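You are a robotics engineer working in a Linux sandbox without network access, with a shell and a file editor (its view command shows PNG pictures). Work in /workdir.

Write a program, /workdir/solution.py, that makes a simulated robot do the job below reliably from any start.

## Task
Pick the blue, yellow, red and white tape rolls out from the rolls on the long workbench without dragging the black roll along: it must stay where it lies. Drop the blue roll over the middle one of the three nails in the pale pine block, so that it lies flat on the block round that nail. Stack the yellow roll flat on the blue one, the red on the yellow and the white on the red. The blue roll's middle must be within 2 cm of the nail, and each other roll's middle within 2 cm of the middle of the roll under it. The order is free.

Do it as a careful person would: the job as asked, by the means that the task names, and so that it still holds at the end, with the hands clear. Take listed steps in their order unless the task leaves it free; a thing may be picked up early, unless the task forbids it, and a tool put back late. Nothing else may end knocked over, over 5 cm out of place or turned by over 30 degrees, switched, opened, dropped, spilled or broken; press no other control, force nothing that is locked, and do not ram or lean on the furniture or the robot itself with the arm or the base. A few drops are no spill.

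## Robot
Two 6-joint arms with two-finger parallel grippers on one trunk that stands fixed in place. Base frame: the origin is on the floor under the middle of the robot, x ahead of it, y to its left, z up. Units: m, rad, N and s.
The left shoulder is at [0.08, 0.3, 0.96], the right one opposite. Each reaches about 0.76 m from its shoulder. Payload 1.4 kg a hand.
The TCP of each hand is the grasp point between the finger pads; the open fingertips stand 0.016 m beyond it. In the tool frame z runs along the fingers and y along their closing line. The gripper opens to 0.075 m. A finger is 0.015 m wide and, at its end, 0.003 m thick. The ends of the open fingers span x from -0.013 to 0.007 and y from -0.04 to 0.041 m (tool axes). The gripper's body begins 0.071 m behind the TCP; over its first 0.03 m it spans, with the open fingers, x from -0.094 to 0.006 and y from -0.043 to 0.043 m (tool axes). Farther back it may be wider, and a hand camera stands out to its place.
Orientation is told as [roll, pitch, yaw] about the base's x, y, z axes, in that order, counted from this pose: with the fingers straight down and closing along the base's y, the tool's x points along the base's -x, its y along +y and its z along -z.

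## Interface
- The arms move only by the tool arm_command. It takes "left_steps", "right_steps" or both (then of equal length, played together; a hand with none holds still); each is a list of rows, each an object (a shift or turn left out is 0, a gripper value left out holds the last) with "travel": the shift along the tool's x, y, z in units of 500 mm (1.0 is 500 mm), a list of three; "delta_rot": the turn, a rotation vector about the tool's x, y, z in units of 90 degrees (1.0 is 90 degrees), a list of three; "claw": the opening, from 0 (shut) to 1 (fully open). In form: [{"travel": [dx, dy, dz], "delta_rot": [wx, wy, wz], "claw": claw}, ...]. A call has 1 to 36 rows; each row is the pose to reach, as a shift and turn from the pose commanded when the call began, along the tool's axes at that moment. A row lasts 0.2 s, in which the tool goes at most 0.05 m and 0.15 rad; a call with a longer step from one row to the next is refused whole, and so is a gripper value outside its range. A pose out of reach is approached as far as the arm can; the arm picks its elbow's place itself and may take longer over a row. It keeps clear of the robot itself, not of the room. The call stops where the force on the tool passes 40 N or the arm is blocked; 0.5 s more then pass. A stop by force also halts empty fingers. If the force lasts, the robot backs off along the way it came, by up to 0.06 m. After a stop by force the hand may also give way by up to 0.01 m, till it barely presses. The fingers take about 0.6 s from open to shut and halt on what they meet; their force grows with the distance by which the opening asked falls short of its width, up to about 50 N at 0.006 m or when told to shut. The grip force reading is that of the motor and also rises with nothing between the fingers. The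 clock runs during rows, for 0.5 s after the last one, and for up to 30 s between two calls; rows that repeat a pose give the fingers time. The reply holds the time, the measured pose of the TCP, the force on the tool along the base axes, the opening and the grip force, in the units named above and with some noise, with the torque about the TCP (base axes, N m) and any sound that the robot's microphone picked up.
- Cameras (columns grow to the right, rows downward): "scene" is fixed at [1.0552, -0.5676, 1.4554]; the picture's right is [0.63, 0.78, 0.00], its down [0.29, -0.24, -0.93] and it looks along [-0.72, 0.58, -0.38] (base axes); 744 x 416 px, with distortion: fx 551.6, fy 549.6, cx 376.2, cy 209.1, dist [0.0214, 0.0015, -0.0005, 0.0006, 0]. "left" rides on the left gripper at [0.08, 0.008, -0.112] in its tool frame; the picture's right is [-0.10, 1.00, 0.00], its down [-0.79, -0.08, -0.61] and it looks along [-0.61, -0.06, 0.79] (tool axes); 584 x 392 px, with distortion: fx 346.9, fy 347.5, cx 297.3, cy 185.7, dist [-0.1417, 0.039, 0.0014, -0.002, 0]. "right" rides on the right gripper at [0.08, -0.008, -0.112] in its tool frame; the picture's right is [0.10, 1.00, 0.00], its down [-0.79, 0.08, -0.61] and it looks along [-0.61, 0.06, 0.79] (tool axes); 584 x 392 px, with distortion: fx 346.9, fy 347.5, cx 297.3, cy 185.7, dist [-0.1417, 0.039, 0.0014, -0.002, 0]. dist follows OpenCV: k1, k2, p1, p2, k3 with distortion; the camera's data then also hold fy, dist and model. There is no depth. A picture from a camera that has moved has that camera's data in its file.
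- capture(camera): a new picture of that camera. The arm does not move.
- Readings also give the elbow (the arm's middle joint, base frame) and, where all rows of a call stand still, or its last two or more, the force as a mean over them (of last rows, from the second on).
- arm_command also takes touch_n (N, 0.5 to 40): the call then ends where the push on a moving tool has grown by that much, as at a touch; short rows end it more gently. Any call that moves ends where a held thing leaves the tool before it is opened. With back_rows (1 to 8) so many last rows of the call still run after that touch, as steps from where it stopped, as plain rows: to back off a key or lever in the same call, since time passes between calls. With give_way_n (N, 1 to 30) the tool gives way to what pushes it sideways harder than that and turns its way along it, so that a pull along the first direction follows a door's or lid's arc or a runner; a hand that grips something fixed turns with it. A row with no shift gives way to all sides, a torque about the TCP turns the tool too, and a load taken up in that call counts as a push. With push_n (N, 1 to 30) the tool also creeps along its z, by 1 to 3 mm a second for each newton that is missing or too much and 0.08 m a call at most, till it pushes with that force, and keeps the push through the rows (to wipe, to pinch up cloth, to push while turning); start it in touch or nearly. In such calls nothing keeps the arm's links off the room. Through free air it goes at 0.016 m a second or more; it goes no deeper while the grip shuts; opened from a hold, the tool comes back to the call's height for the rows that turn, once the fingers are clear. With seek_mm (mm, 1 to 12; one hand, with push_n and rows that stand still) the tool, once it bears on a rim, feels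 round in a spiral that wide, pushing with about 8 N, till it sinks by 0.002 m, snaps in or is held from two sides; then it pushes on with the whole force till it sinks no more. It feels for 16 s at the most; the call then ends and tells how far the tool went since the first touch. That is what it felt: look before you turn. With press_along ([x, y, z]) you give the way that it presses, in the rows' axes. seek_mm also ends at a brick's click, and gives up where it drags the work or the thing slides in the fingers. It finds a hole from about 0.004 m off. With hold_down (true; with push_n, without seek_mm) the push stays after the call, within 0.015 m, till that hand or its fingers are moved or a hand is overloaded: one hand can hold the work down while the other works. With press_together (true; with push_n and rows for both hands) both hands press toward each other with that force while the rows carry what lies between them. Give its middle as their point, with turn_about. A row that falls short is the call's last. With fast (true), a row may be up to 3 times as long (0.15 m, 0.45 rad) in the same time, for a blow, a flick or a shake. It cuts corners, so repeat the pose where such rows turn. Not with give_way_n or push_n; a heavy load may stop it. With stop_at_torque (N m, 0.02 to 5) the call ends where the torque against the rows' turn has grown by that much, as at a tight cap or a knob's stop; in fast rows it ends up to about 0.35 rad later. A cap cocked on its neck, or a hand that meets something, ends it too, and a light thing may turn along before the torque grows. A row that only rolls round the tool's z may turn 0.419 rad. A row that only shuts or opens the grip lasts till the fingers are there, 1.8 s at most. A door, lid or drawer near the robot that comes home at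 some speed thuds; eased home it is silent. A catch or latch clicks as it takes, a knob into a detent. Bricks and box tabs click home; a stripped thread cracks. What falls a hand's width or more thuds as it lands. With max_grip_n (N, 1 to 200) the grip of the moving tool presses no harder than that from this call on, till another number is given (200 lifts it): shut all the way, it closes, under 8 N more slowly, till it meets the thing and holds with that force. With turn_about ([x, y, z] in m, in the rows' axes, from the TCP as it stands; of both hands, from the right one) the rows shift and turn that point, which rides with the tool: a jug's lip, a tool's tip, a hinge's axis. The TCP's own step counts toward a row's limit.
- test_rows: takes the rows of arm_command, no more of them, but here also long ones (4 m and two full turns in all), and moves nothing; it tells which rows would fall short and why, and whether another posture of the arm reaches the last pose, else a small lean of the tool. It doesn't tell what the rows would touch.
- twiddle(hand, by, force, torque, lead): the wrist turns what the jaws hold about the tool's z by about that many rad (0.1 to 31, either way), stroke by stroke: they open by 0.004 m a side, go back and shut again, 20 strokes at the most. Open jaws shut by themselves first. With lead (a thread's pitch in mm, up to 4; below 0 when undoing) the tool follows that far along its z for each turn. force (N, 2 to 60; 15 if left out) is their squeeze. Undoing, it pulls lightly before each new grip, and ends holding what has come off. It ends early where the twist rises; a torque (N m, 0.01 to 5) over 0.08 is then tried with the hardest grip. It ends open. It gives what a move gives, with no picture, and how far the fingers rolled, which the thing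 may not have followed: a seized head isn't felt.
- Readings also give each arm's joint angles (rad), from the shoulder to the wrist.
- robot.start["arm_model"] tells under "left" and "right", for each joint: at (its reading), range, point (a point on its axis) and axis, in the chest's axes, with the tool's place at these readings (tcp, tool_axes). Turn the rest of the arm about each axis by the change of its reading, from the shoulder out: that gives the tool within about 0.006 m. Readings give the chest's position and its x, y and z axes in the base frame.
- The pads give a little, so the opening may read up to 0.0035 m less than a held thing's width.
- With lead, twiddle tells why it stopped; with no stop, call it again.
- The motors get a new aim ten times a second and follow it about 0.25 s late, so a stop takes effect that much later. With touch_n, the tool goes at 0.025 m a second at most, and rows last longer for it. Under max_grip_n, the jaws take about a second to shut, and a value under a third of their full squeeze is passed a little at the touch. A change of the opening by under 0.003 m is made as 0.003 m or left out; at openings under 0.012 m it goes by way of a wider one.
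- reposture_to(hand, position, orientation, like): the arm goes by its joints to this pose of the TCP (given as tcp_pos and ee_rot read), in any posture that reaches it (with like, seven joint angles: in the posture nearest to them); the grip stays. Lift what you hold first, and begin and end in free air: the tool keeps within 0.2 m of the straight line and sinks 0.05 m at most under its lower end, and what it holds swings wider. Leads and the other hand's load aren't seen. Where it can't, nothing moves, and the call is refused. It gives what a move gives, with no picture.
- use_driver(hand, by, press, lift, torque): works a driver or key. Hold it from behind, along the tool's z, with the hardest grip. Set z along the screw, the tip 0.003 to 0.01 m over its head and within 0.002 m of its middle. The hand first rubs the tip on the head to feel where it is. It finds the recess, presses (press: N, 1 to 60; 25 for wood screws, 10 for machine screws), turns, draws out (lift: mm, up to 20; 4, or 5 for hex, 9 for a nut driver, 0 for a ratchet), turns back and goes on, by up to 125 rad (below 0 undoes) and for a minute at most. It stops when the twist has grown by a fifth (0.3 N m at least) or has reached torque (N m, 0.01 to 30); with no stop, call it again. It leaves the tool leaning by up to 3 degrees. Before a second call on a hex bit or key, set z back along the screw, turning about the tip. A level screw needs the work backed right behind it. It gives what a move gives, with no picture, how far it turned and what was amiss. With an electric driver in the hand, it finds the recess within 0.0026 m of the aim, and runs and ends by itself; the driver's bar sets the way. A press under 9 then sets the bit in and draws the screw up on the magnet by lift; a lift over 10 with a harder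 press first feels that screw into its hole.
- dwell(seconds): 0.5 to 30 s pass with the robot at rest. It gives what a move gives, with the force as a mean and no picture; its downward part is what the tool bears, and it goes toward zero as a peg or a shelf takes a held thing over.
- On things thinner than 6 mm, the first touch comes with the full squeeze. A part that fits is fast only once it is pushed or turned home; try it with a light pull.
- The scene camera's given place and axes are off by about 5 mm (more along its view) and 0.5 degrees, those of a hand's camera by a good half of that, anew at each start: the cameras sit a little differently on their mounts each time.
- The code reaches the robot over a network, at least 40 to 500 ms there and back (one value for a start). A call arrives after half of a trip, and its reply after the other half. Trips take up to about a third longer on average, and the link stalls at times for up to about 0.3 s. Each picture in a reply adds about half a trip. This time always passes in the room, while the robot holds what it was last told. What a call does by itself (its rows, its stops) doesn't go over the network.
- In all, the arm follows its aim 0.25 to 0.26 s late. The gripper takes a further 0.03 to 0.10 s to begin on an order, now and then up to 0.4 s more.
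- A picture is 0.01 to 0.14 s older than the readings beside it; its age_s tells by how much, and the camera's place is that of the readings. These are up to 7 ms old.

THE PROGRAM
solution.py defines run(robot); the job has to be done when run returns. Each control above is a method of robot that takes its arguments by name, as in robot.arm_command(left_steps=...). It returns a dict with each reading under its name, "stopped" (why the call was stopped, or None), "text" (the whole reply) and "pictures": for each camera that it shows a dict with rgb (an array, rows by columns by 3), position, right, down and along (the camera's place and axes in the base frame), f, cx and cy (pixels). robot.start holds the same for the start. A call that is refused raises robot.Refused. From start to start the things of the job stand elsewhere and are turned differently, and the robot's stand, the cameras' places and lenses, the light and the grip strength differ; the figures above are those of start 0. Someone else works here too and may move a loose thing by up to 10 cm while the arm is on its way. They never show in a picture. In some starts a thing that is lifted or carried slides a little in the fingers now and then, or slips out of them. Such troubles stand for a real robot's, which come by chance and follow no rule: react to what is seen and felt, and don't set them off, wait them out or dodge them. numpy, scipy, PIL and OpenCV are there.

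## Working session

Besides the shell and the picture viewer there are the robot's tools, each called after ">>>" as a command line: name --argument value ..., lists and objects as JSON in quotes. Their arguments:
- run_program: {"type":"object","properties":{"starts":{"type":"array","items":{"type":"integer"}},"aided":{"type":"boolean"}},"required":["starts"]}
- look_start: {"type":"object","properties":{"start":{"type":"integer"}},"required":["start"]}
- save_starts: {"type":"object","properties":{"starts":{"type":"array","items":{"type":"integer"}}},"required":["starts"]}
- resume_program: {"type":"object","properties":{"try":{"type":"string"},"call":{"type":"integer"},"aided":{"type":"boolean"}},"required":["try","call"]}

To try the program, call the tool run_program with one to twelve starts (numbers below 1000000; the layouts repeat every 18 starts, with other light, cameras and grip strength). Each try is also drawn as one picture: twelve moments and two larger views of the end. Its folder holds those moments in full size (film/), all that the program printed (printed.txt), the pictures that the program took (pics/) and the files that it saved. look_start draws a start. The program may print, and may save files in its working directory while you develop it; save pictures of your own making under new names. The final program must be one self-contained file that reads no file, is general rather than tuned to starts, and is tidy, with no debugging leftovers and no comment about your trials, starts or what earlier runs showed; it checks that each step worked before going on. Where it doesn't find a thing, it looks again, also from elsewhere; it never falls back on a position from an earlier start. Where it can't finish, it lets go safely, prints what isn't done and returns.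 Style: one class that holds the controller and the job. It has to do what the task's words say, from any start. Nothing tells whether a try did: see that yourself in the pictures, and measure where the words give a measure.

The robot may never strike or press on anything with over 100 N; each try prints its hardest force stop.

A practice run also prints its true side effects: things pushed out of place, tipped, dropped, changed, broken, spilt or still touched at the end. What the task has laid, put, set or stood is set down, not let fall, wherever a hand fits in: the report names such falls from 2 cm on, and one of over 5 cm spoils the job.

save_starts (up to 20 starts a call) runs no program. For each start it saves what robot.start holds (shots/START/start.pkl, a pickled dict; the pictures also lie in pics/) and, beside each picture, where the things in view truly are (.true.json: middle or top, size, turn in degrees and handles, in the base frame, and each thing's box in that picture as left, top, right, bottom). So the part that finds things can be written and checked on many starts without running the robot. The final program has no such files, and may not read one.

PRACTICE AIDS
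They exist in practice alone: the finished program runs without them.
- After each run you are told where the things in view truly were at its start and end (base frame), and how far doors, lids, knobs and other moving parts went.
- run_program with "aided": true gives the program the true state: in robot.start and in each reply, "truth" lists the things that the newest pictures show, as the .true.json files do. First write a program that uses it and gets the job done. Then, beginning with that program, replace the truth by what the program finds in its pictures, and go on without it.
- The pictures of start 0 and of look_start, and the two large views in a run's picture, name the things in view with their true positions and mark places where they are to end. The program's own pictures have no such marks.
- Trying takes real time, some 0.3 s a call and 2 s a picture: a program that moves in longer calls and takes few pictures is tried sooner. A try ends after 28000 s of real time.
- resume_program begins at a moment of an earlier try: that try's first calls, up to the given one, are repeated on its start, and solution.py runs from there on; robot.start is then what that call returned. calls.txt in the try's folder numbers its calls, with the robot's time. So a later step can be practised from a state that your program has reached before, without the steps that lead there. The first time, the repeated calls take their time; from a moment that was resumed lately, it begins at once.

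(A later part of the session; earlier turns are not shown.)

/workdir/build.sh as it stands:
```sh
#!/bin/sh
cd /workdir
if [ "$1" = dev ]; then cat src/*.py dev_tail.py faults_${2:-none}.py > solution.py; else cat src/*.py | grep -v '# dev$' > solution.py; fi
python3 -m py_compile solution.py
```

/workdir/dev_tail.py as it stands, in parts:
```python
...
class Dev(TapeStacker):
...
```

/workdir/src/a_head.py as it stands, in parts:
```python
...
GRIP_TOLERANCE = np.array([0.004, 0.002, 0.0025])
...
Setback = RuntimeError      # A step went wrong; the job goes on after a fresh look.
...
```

View /workdir/pics/k872447_a.png

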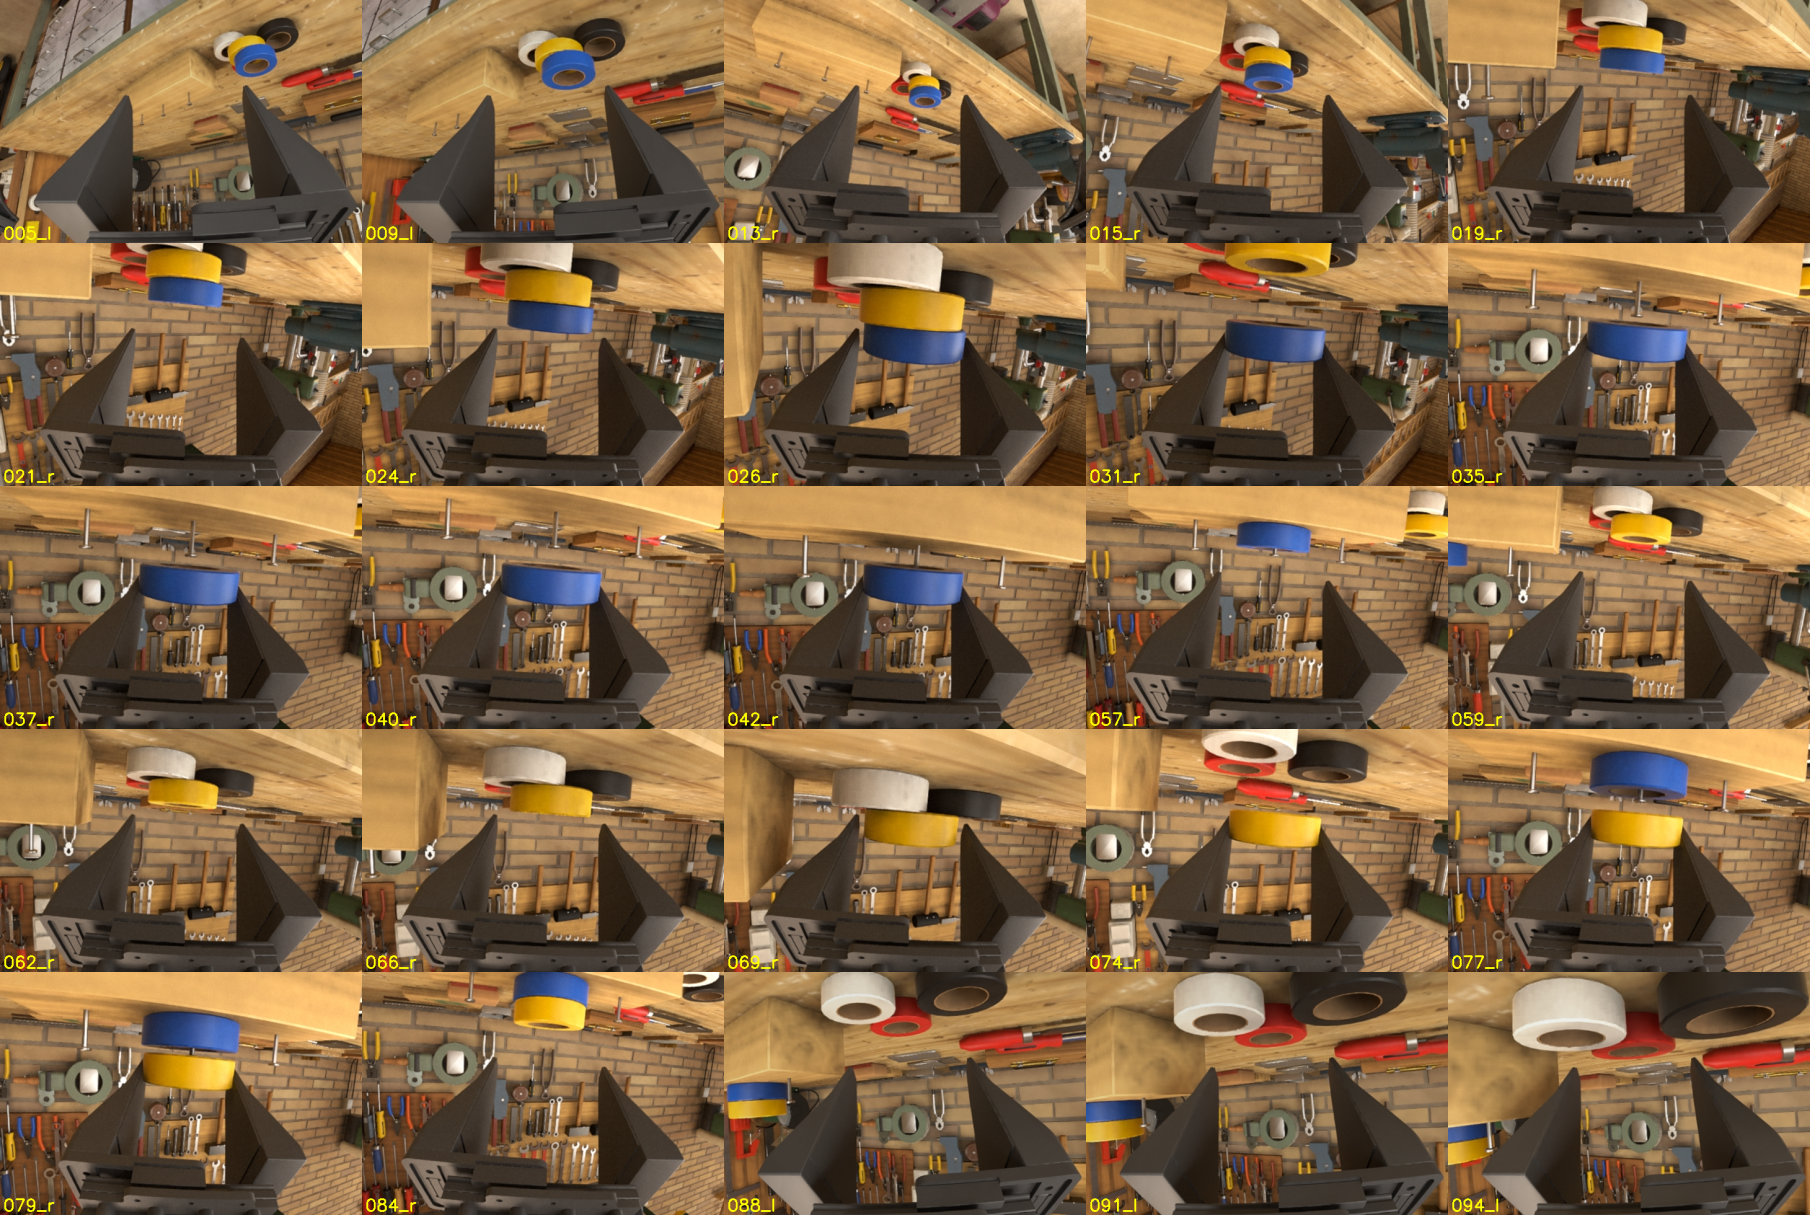

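View /workdir/pics/k872447_b.png

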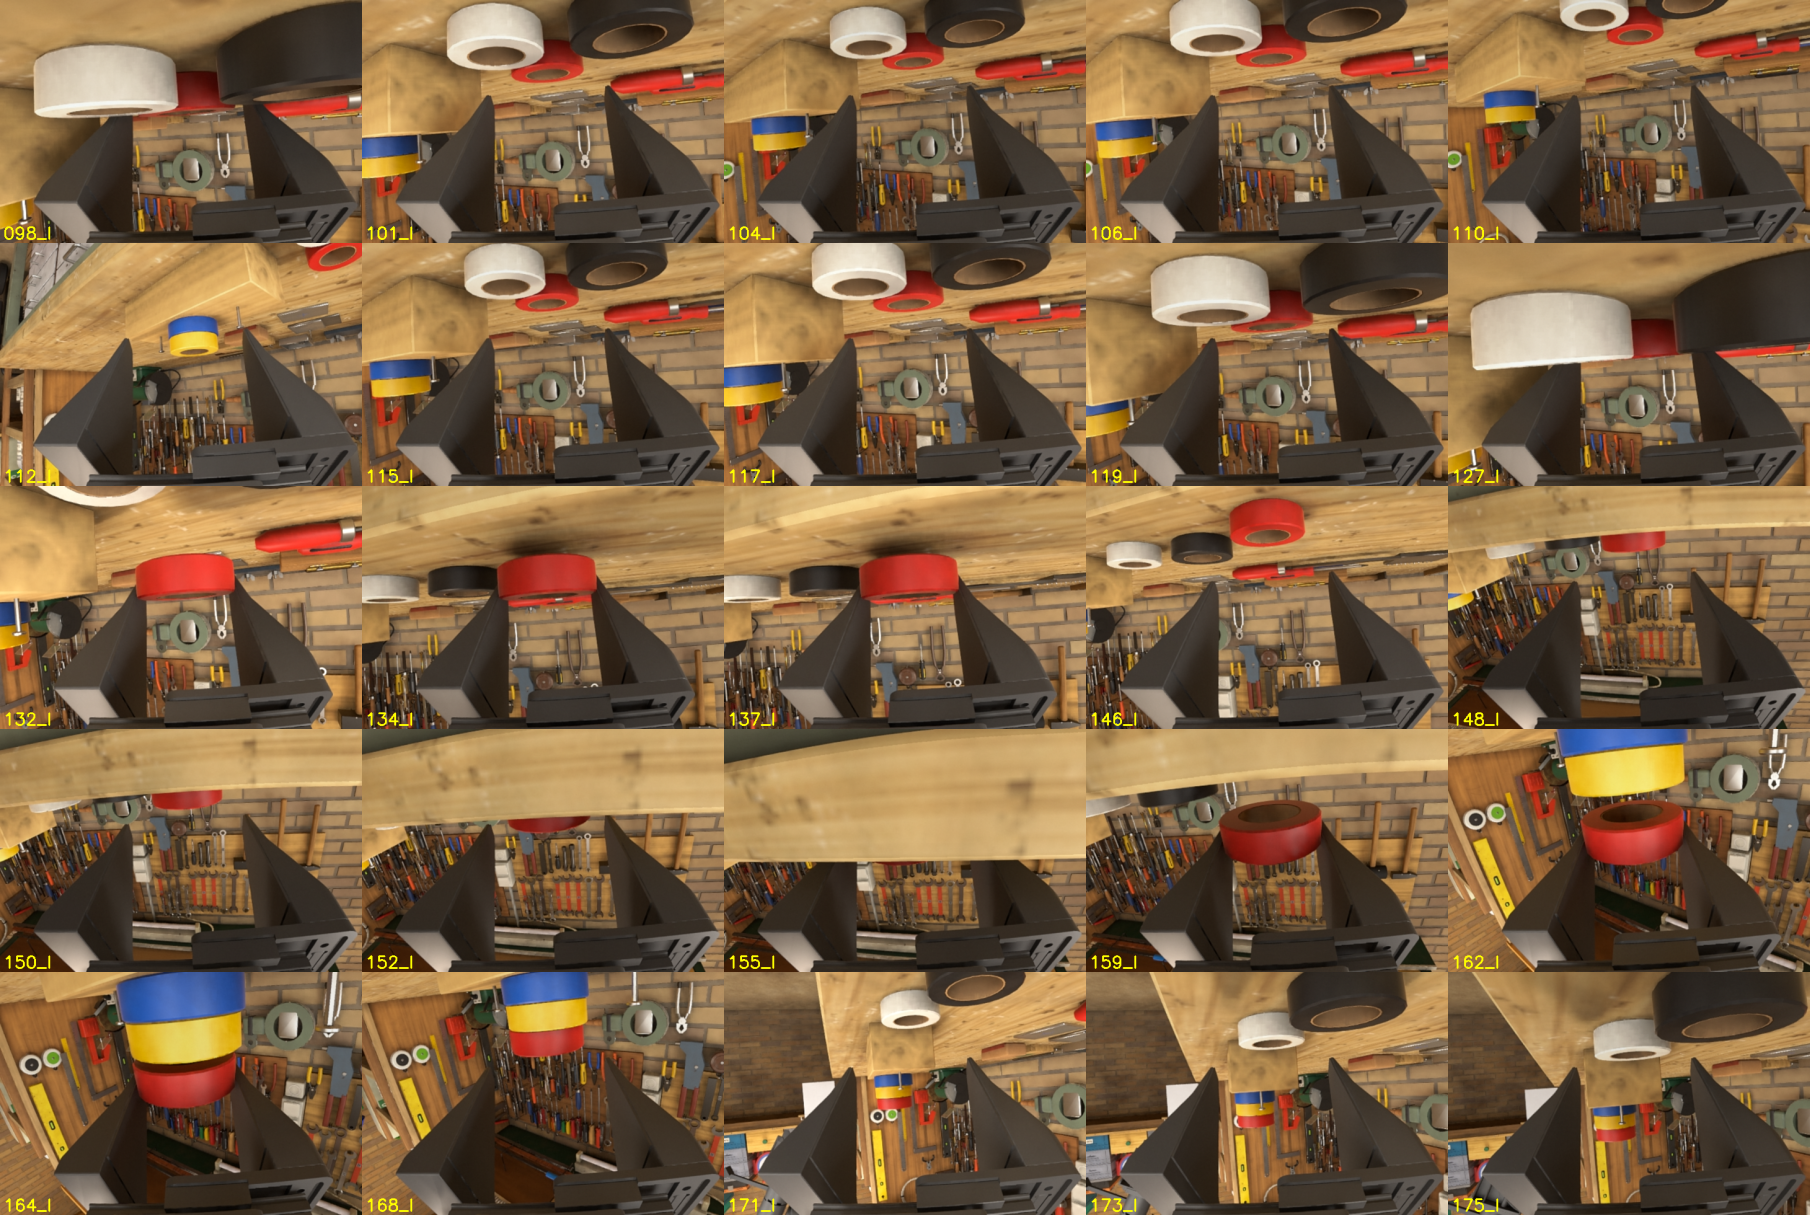

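View /workdir/pics/k872447_c.png

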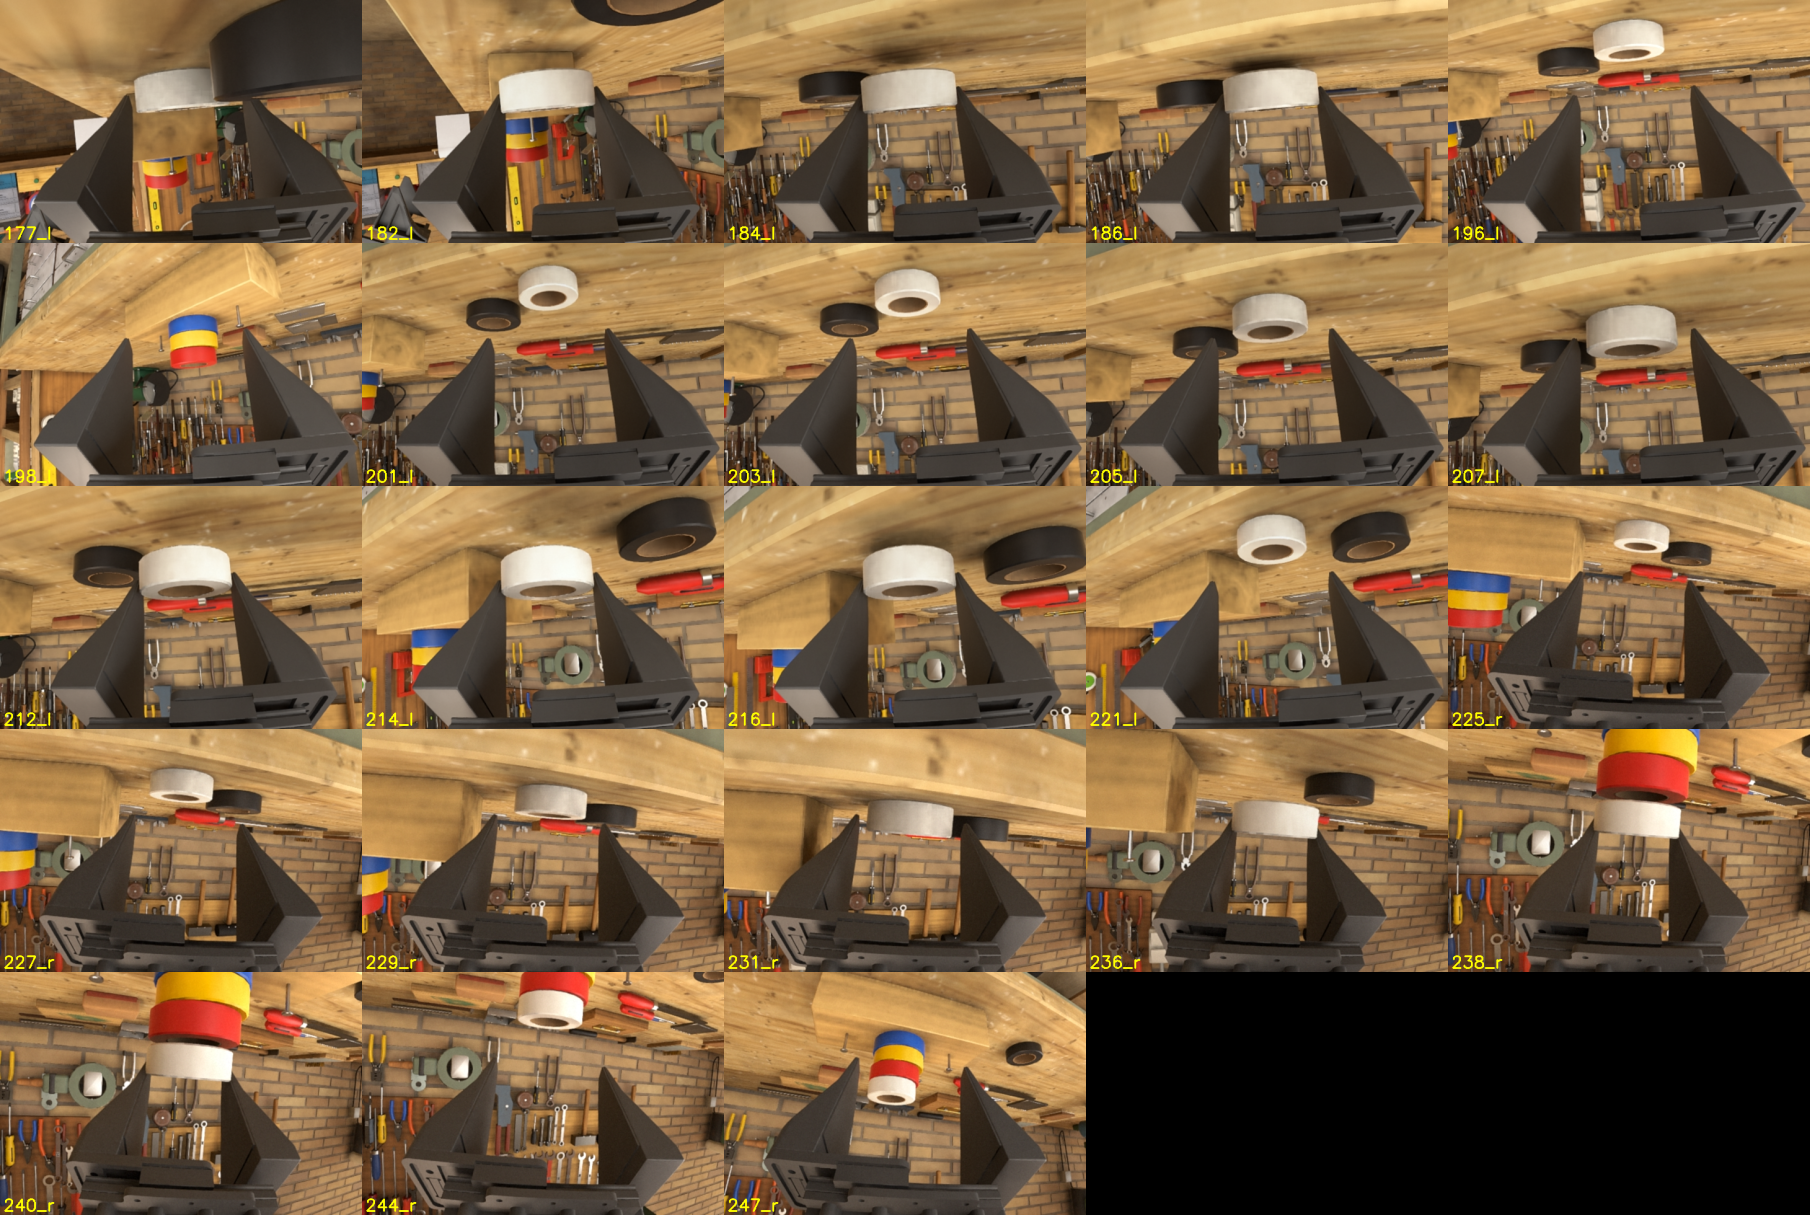

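```bash
cd /workdir && ls runs/041_start872447/film; python3 -c "
import cv2,glob
for f in sorted(glob.glob('runs/041_start872447/film/*'))[:2]: print(cv2.imread(f).shape)"; cat dev_tail.py; grep -n "# dev" src/*.py | cut -c1-220; cat lib.py | head -50
```

```text
00_0s.png
01_26s.png
02_39s.png
03_59s.png
04_84s.png
05_103s.png
06_130s.png
07_155s.png
08_193s.png
09_243s.png
10_289s.png
11_348s.png
(400, 640, 3)
(400, 640, 3)


# ======================= development only
import copy, pickle, time, traceback
COL = {.072: 'blue', .068: 'yellow', .066: 'red', .061: 'white', .071: 'black'}
class Tap:
    def __init__(s, r):
        s.r = r; s.start = r.start; s.Refused = r.Refused; s.log = [dict(f='start', r=dict(r.start))]; s.T = {}; s.tr(r.start)
    slip = None
    def fault(s, k):
        key = next(x for x in k if x.endswith('_steps')); rows = k[key]; j = max(1, int(round(s.slip * len(rows)))); s.slip = None
        s.r.arm_command(**{key: rows[:j]}); s.r.arm_command(**{key: [{'claw': 1}] * 2})
        r = dict(s.r.arm_command(**{key: [{'claw': 0}] * 2})); r['stopped'] = 'INJECTED slip'; return r
    def tr(s, r):
        for t in r.get('truth', []):
            if t['name'] == 'tape roll': s.T[COL.get(t['size'][1], '?')] = np.r_[t['centre'], t['yaw'], t['tilt']]
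            if t['name'] == 'pine block': s.T['block'] = np.r_[t['centre'], t['yaw'], t['tilt']]
    def __getattr__(s, f):
        def call(**k):
            r = s.fault(k) if f == 'arm_command' and s.slip else getattr(s.r, f)(**k); s.log.append(dict(f=f, k=k, r=dict(r))); s.tr(r); return r
        return call
TILT_SIGN = -1 if (lean_axes(0, 1.0).T @ UP - turn([0, .1, 0]) @ lean_axes(0, .9).T @ UP).std() > 1e-6 else 1
class Dev(TapeStacker):
    def note(s, *w): print('[%d]' % (len(s.robot.log) - 1), *w, file=s.out)
    def command(s, hand, rows, aim, **o):
        try: super().command(hand, rows, aim, **o)
        finally:
            r = s.reading; p, R = s.read_pose(hand)
            s.note('  cmd', hand[0], len(rows), 't%.0f' % r['time'], 'lag', np.round((p - aim[0]) * 1e3, 1), 'F', np.round(r[hand + '_wrist_force']), 'op', r[hand + '_opening'], r[hand + '_gripper_force'], 'tcp', np.round(s.true_pose(hand)[0], 4), r['stopped'] or '')
    def travel(s, hand, *pose):
        if s.held and s.faults and s.faults[0][:2] == ('slip', s.held.name):
            s.robot.slip = s.faults.pop(0)[2]; print('INJECT slip', s.held.name, s.robot.slip)
        if s.held and s.faults and s.faults[0][:2] == ('slide', s.held.name):
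            f = s.faults.pop(0); s.held.offset = s.held.offset + s.true_pose(hand)[1].T @ UP * f[2]; s.held.axis = turn([0, f[3], 0]) @ s.held.axis; print('INJECT', f)
        if s.held and s.faults and s.faults[0][:2] == ('block', s.held.name) and s.held.spot is None:
            f = s.faults.pop(0); print('INJECT', f)
            for n in ['block'] + [n for n in ORDER if s.in_place(n)]: s.state[SLOT[n]][:2] += f[2:4]
            pose = (pose[0] + np.r_[f[2:4], 0], pose[1])
        super().travel(hand, *pose)
    def pick(s, plan):
        f = s.faults[0] if s.faults and s.faults[0][:2] == ('tilt', plan.name) and plan.spot is None else None
        if f:
            s.faults.pop(0)
            for d in f[2] * np.array([1, .8, .6, .4, 0]):
                if s.ease(plan.hand, *grip_poses(s.thing(plan.name), plan.heading, plan.lean + d), s.things(plan.name), LIFT) > .3: break
            plan.lean += d; print('INJECT tilt', plan.name, d); s.note('INJECT tilt', d)
        super().pick(plan)
        if f: s.held.axis = turn([0, -d * TILT_SIGN, 0]) @ s.held.axis
    def next_plan(s, name):
        if s.faults and s.faults[0][:2] == ('moved', name):
            f = s.faults.pop(0); rng = np.random.default_rng(f[2])
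            for _ in range(200):
                p = np.r_[s.thing(name)[:2] + rng.uniform(-.09, .09, 2), BENCH_Z + ROLL_H / 2]
                if s.edge[0] + .04 < p[0] < .65 and min(distance_to(p, *it) for it in s.things(name).items() if it[0] != 'bench') > RADIUS[name] + .01:
                    print('INJECT moved', name, np.round(p - s.thing(name)[:3], 3)); s.state[SLOT[name]][:3] = p; break
        return super().next_plan(name)
    def look(s, camera, seek=()):
        snap = copy.deepcopy({k: v for k, v in s.__dict__.items() if k not in ('robot', 'view', 'out', 'mount_views', 'reading', 'sighted', 'seen')})
        seek = set(seek); r = super().look(camera, seek); snap['mount'] = dict(s.mount)
        s.robot.log[-1]['snap'] = (snap, camera, seek, dict(s.robot.T)); return r
    def check_block(s):
        if s.in_place('blue'): return
        snap = copy.deepcopy({k: v for k, v in s.__dict__.items() if k not in ('robot', 'view', 'out', 'mount_views', 'reading', 'sighted', 'seen')})
        try: super().check_block()
        finally: s.robot.log[-1]['snap'] = (snap, 'scene', {'block'}, dict(s.robot.T))
    def looked(s, c):
        T = s.robot.T
        s.robot.log[-1]['dbg'] = dict(things=s.things(), seen=s.seen, eye=s.view.eye, axes=s.view.axes, hand=np.packbits(s.view.hand))
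        s.note('look', c[0], ' '.join(n[:3] + ('' if n in s.seen else '!') + ':' + ','.join(f"{x[0]}{x[1]*100:.0f}/{x[2]*100:.0f}/{(x[4] or 0)*100:.0f}" for x in X) for n, X in s.sighted.items()))
        if T: s.note('   err', ' '.join(n[:3] + str(np.round((s.thing(n)[:3] - T[n][:3]) * 1e3).astype(int)) for n in THINGS if n in s.known and n in T), 'cam', np.round(np.degrees(s.thing(c)[:3]), 1), np.round(s.thing(c)[3:] * 1e3))
        if s.held: s.note('   held', np.round(s.held.offset * 1e3, 1), 'tilt', np.round(np.degrees(s.thing(s.held.name)[3:]), 1), 'true', T.get(s.held.name))
def run(robot):
    np.set_printoptions(suppress=True, linewidth=200)
    j = Dev(Tap(robot)); j.out = open('notes.txt', 'w'); t0 = time.process_time()
    rng = np.random.default_rng(int(np.asarray(robot.start['pictures']['left']['rgb'], np.int64).sum())); j.faults = FAULTS(rng)
    try: j.work()
    except Exception: traceback.print_exc(); traceback.print_exc(file=j.out)
    finally:
        j.out.close(); pickle.dump(j.robot.log, open('log.pkl', 'wb')); print('calls', len(j.robot.log), 'cpu %.0f' % (time.process_time() - t0))
src/c_sight.py:225:                self.sighted.setdefault(name, []).append([scope[0], round(score, 2), round(share, 2), pose, None])  # dev
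src/c_sight.py:232:                self.sighted[name][-1][-1] = quality  # dev
src/c_sight.py:284:        self.sighted = {}  # dev
src/c_sight.py:296:        self.seen = seen  # dev
src/c_sight.py:297:        self.looked(camera)  # dev
src/c_sight.py:308:        self.view = view  # dev
src/c_sight.py:309:        self.sighted = {}  # dev
src/c_sight.py:312:        self.seen = set()  # dev
src/c_sight.py:313:        self.looked("scene")  # dev
src/c_sight.py:327:        self.sighted = {"block": [["h", here_score, 0, here, 0], ["t", score, 0, there, 0]]}  # dev
src/c_sight.py:328:        self.note("scene %.2f %.2f" % (here_score, score), np.round((here - block) * 1000), np.round((there - block) * 1000))  # dev
src/c_sight.py:342:        self.note("edge", line, round(score, 2))  # dev
src/c_sight.py:346:  # dev
src/c_sight.py:347:    def note(self, *words):  # dev
src/c_sight.py:348:        pass  # dev
src/c_sight.py:349:  # dev
src/c_sight.py:350:    def looked(self, camera):  # dev
src/c_sight.py:351:        pass  # dev
src/d_motion.py:96:            self.note("gap", np.round(miss * 1000, 1))  # dev
src/d_motion.py:129:        self.note("travel", hand, len(way), "room %.3f slack %.3f" % (room.ravel()[way][1:-1].min(initial=1), slack.ravel()[way].min()))  # dev
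src/e_job.py:178:            self.note("miss", np.round(self.miss(hand, grip_pose(0)[0]) * 1000, 1))  # dev
src/e_job.py:260:        self.note("put ease %.2f tip %.2f" % (ease, tip), held.spot)  # dev
src/e_job.py:326:            self.note("plan", plan.name, plan.hand, np.round(np.degrees([plan.lean, plan.heading])), plan.spot, round(plan.ease, 2), round(plan.cost, 2))  # dev
src/e_job.py:359:                self.note("SETBACK", setback)  # dev
import glob,pickle,numpy as np,cv2,time
np.set_printoptions(suppress=True,linewidth=170)
def load(parts='*'):
    ns={}
    exec(compile(''.join(open(f).read() for f in sorted(glob.glob(f'/workdir/src/{parts}_*.py'))),'/workdir/solution.py','exec'),ns)
    return ns
def overlay(S,J,view):
    im=np.clip(view.rgb[...,::-1],0,255).astype(np.uint8).copy(); im[view.hand>0]=im[view.hand>0]//2+[0,0,40]
    th=J.things()
    for n in th:
        P=S['match_contour'](view,n,th,2)[0]
        for u in S['project'](view,P): cv2.circle(im,tuple(np.round(u*16).astype(int).tolist()),10,(0,255,0) if n in J.seen else (255,0,255),-1,cv2.LINE_AA,4)
    return im
COL={.072:'blue',.068:'yellow',.066:'red',.061:'white',.071:'black'}
def truth(T):
    o={}
    for t in T:
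        if t['name']=='tape roll': o.setdefault(COL.get(t['size'][1],'?'),np.array(t['centre']))
        if t['name']=='pine block': o['block']=np.r_[t['centre'],np.radians(t['yaw'])]
    return o
```

```bash
cd /workdir && python3 - <<'E'
import cv2,glob,numpy as np,os
ims=[]
for f in sorted(glob.glob('runs/041_start872447/film/*')):
    im=cv2.imread(f)[225:300,355:460]
    im=cv2.resize(im,None,fx=4.4,fy=4.4,interpolation=cv2.INTER_CUBIC)
    for x in (177,252): cv2.line(im,(x+20,0),(x+20,330),(0,255,0),1)
    cv2.putText(im,os.path.basename(f)[3:-4],(5,25),0,0.9,(0,255,255),2);ims.append(im)
cv2.imwrite('pics/k872447_film.png',np.vstack([np.hstack(ims[i:i+4]) for i in range(0,12,4)]))
E
```

```text
(no output)
```

View /workdir/pics/k872447_film.png

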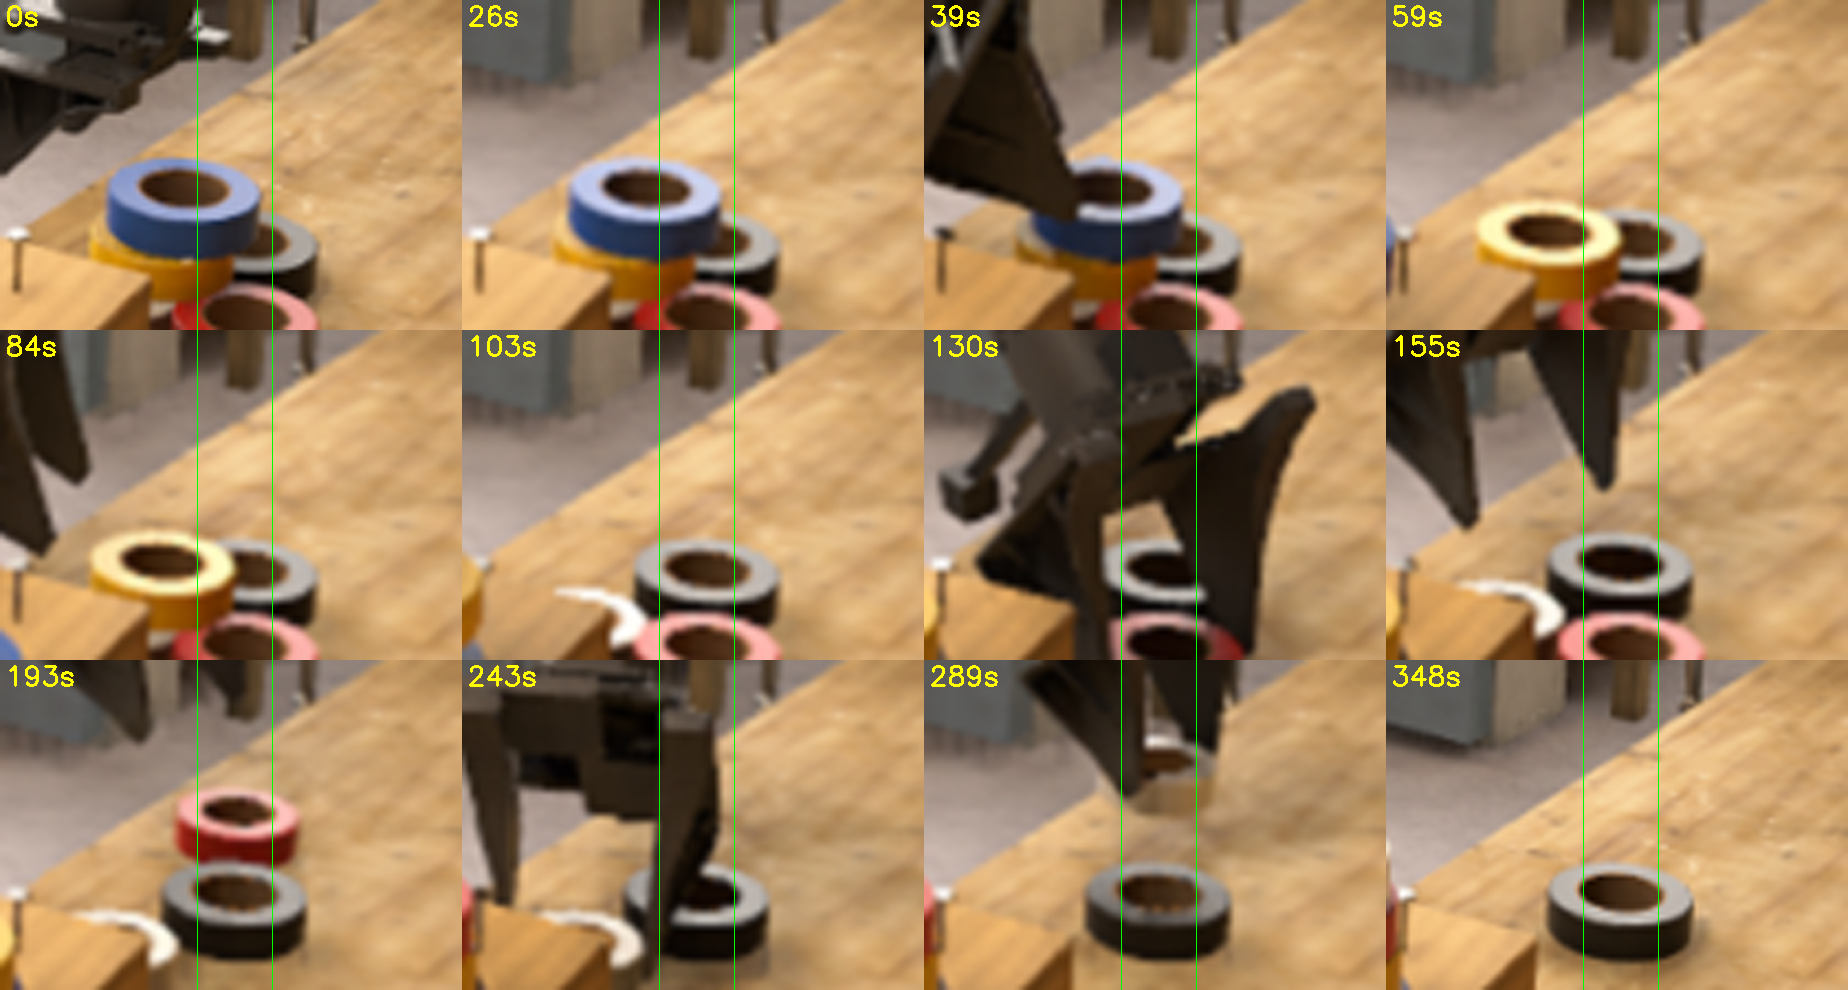

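```bash
cd /workdir && cat faults_none.py faults_tilt.py; cat t_lift.py | head -40; sed -n 150,200p src/e_job.py
```

```text
def FAULTS(rng): return []
def FAULTS(rng):
    return [('tilt', n, float(rng.choice([-.3, -.2, -.15, .2]))) for n in ORDER]
from lib import *
import glob,pickle
np.set_printoptions(suppress=True,linewidth=200,precision=1)
ns={};exec(open('solution.py').read(),ns);TS=ns['TapeStacker'];UP=ns['UP']
rows=[]
for d in sorted(glob.glob('runs/'+__import__('sys').argv[1]+'*')):
    try: L=pickle.load(open(d+'/log.pkl','rb'))
    except Exception: continue
    for i,e in enumerate(L):
        if e['f']=='arm_command' and e['k'].get('max_grip_n')==200 and i+4<len(L) and 'snap' in L[i+2] and L[i+2]['snap'][0]['held'] and L[i+3]['f']=='arm_command':
            j=TS.__new__(TS);j.__dict__.update(L[i+2]['snap'][0]);j.reading=L[i+1]['r'];h=j.held.hand;n=j.held.name
            try: p,ax=j.true_pose(h)
            except Exception as x: print(x);continue
            tr=j.trail(h);lift=(np.array(L[i+1]['r'][h+'_tcp_pos'])-e['r'][h+'_tcp_pos'])
            R=np.array([r['travel'] for r in L[i+3]['k'][h+'_steps']])*0.5@j.aim[h][1].T
            sl=[j.slack(h,p+tr+UP*u,ax) for u in (0,.01,.02)]
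            shape=ns['roll_shape'](n,j.held.offset,j.held.axis)
            room=ns['clearances'](shape,p,ax,{k:v for k,v in j.things(n).items() if k!='bench'}).min()
            rows.append((d[5:],n,h[0],lift[2]*1e3,tr[2]*1e3,room*1e3,R[0,2]*1e3,np.hypot(*R[0,:2])*1e3,*(np.array(sl)*1e3)))
for n in ('blue','yellow','red','white'):
    a=np.array([r[3:] for r in rows if r[1]==n]);print(n,len(a),'lift trail room row1z row1xy slack0 slack10 slack20');print(np.percentile(a,[0,10,50,90,100],axis=0))
for r in sorted(rows,key=lambda r:r[8])[:14]: print(r[:3],np.array(r[3:]))
        self.take_hand(hand)

        def grip_pose(back):
            place, axes = grip_poses(self.thing(name), plan.heading, plan.lean)
            return place - back * axes[:, 2], axes

        def check():
            self.drift(name, [0.002] * 3 + [0, 0])
            if name not in self.look(hand) and self.visible_share(self.view, name) > 0.35:
                self.doubted.add(name)
                raise Setback(f"the {name} roll isn't where it was")
            for other in planned.keys() - {"bench"}:
                gone = other in self.doubted - {"block"} and len(self.attempts) < 3
                if gone or np.linalg.norm(self.thing(other)[:3] - planned[other][:3]) > 0.012:
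                    raise Setback(f"the {other} one has moved")

        self.travel(hand, *grip_pose(STAND_OFF))
        self.check_block()
        check()
        self.move(hand, [grip_pose(0.058)], 0.012, fine=True)
        check()
        self.move(hand, [grip_pose(0.03)], 0.008, fine=True)
        self.settle(hand, *grip_pose(0.03), [0.006, 0.0012, 0.004])
        check()
        self.move(hand, [grip_pose(-0.001)], 0.006, fine=True)
        self.settle(hand, *grip_pose(0), GRIP_TOLERANCE)
        for _ in range(3):
            check()
            self.note("miss", np.round(self.miss(hand, grip_pose(0)[0]) * 1000, 1))  # dev
            if not self.settle(hand, *grip_pose(0), 1.3 * GRIP_TOLERANCE):
                break
        with suppress(Setback):
            self.set_claw(hand, 0, 0, max_grip_n=6)
        self.set_claw(hand, 0, max_grip_n=200)
        if not 0.8 < self.reading[hand + "_opening"] / (2 * RADIUS[name]) < 1.12:
            raise Setback(f"the fingers missed the {name} roll")
        place, axes = self.true_pose(hand)
        roll = self.thing(name)
        self.held = SimpleNamespace(
            name=name, hand=hand, offset=(roll[:3] - place) @ axes * [1, 0, 1], axis=roll_axis(roll) @ axes,
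            spot=plan.spot, origin=roll * [1, 1, 1, 0, 0], tried=[], setbacks=0)
        self.lift(hand)
        self.check_hold()

    def lift(self, hand):
        """Raises the tool straight up by a roll's height, and by up to as much again as far as the arm reaches."""
        place, axes = self.true_pose(hand)
        heights = LIFT + np.linspace(0.003, LIFT, 7)
        reached = self.slack(hand, place + self.trail(hand) + np.outer(heights, UP), axes) > 0.004
        self.move(hand, [(place + UP * heights[reached].max(initial=heights[0]), axes)], 0.006, fine=True)
```

```bash
cd /workdir && cat > faults_abort.py <<'E'
def FAULTS(rng): return [('abort', 'blue'), ('abort', 'yellow'), ('abort', 'red'), ('abort', 'red'), ('abort', 'white')]
_settle, _recover = Dev.settle, Dev.recover
def settle(s, hand, place, axes, within):
    if not s.held and s.faults and s.attempts and s.faults[0] == ('abort', s.attempts[-1].name) and np.allclose(within, 1.3 * GRIP_TOLERANCE):
        s.faults.pop(0); raise Setback('INJECTED abort ' + s.attempts[-1].name + ' lean %.0f' % np.degrees(s.attempts[-1].lean))
    return _settle(s, hand, place, axes, within)
def recover(s):
    T = dict(s.robot.T); _recover(s)
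    print('  moved in retreat:', {n: np.round((s.robot.T[n][:3] - T[n][:3]) * 1e3).tolist() for n in T if np.abs(s.robot.T[n][:3] - T[n][:3]).max() > .0005})
Dev.settle, Dev.recover = settle, recover
E
./build.sh dev abort
```

```text
(no output)
```

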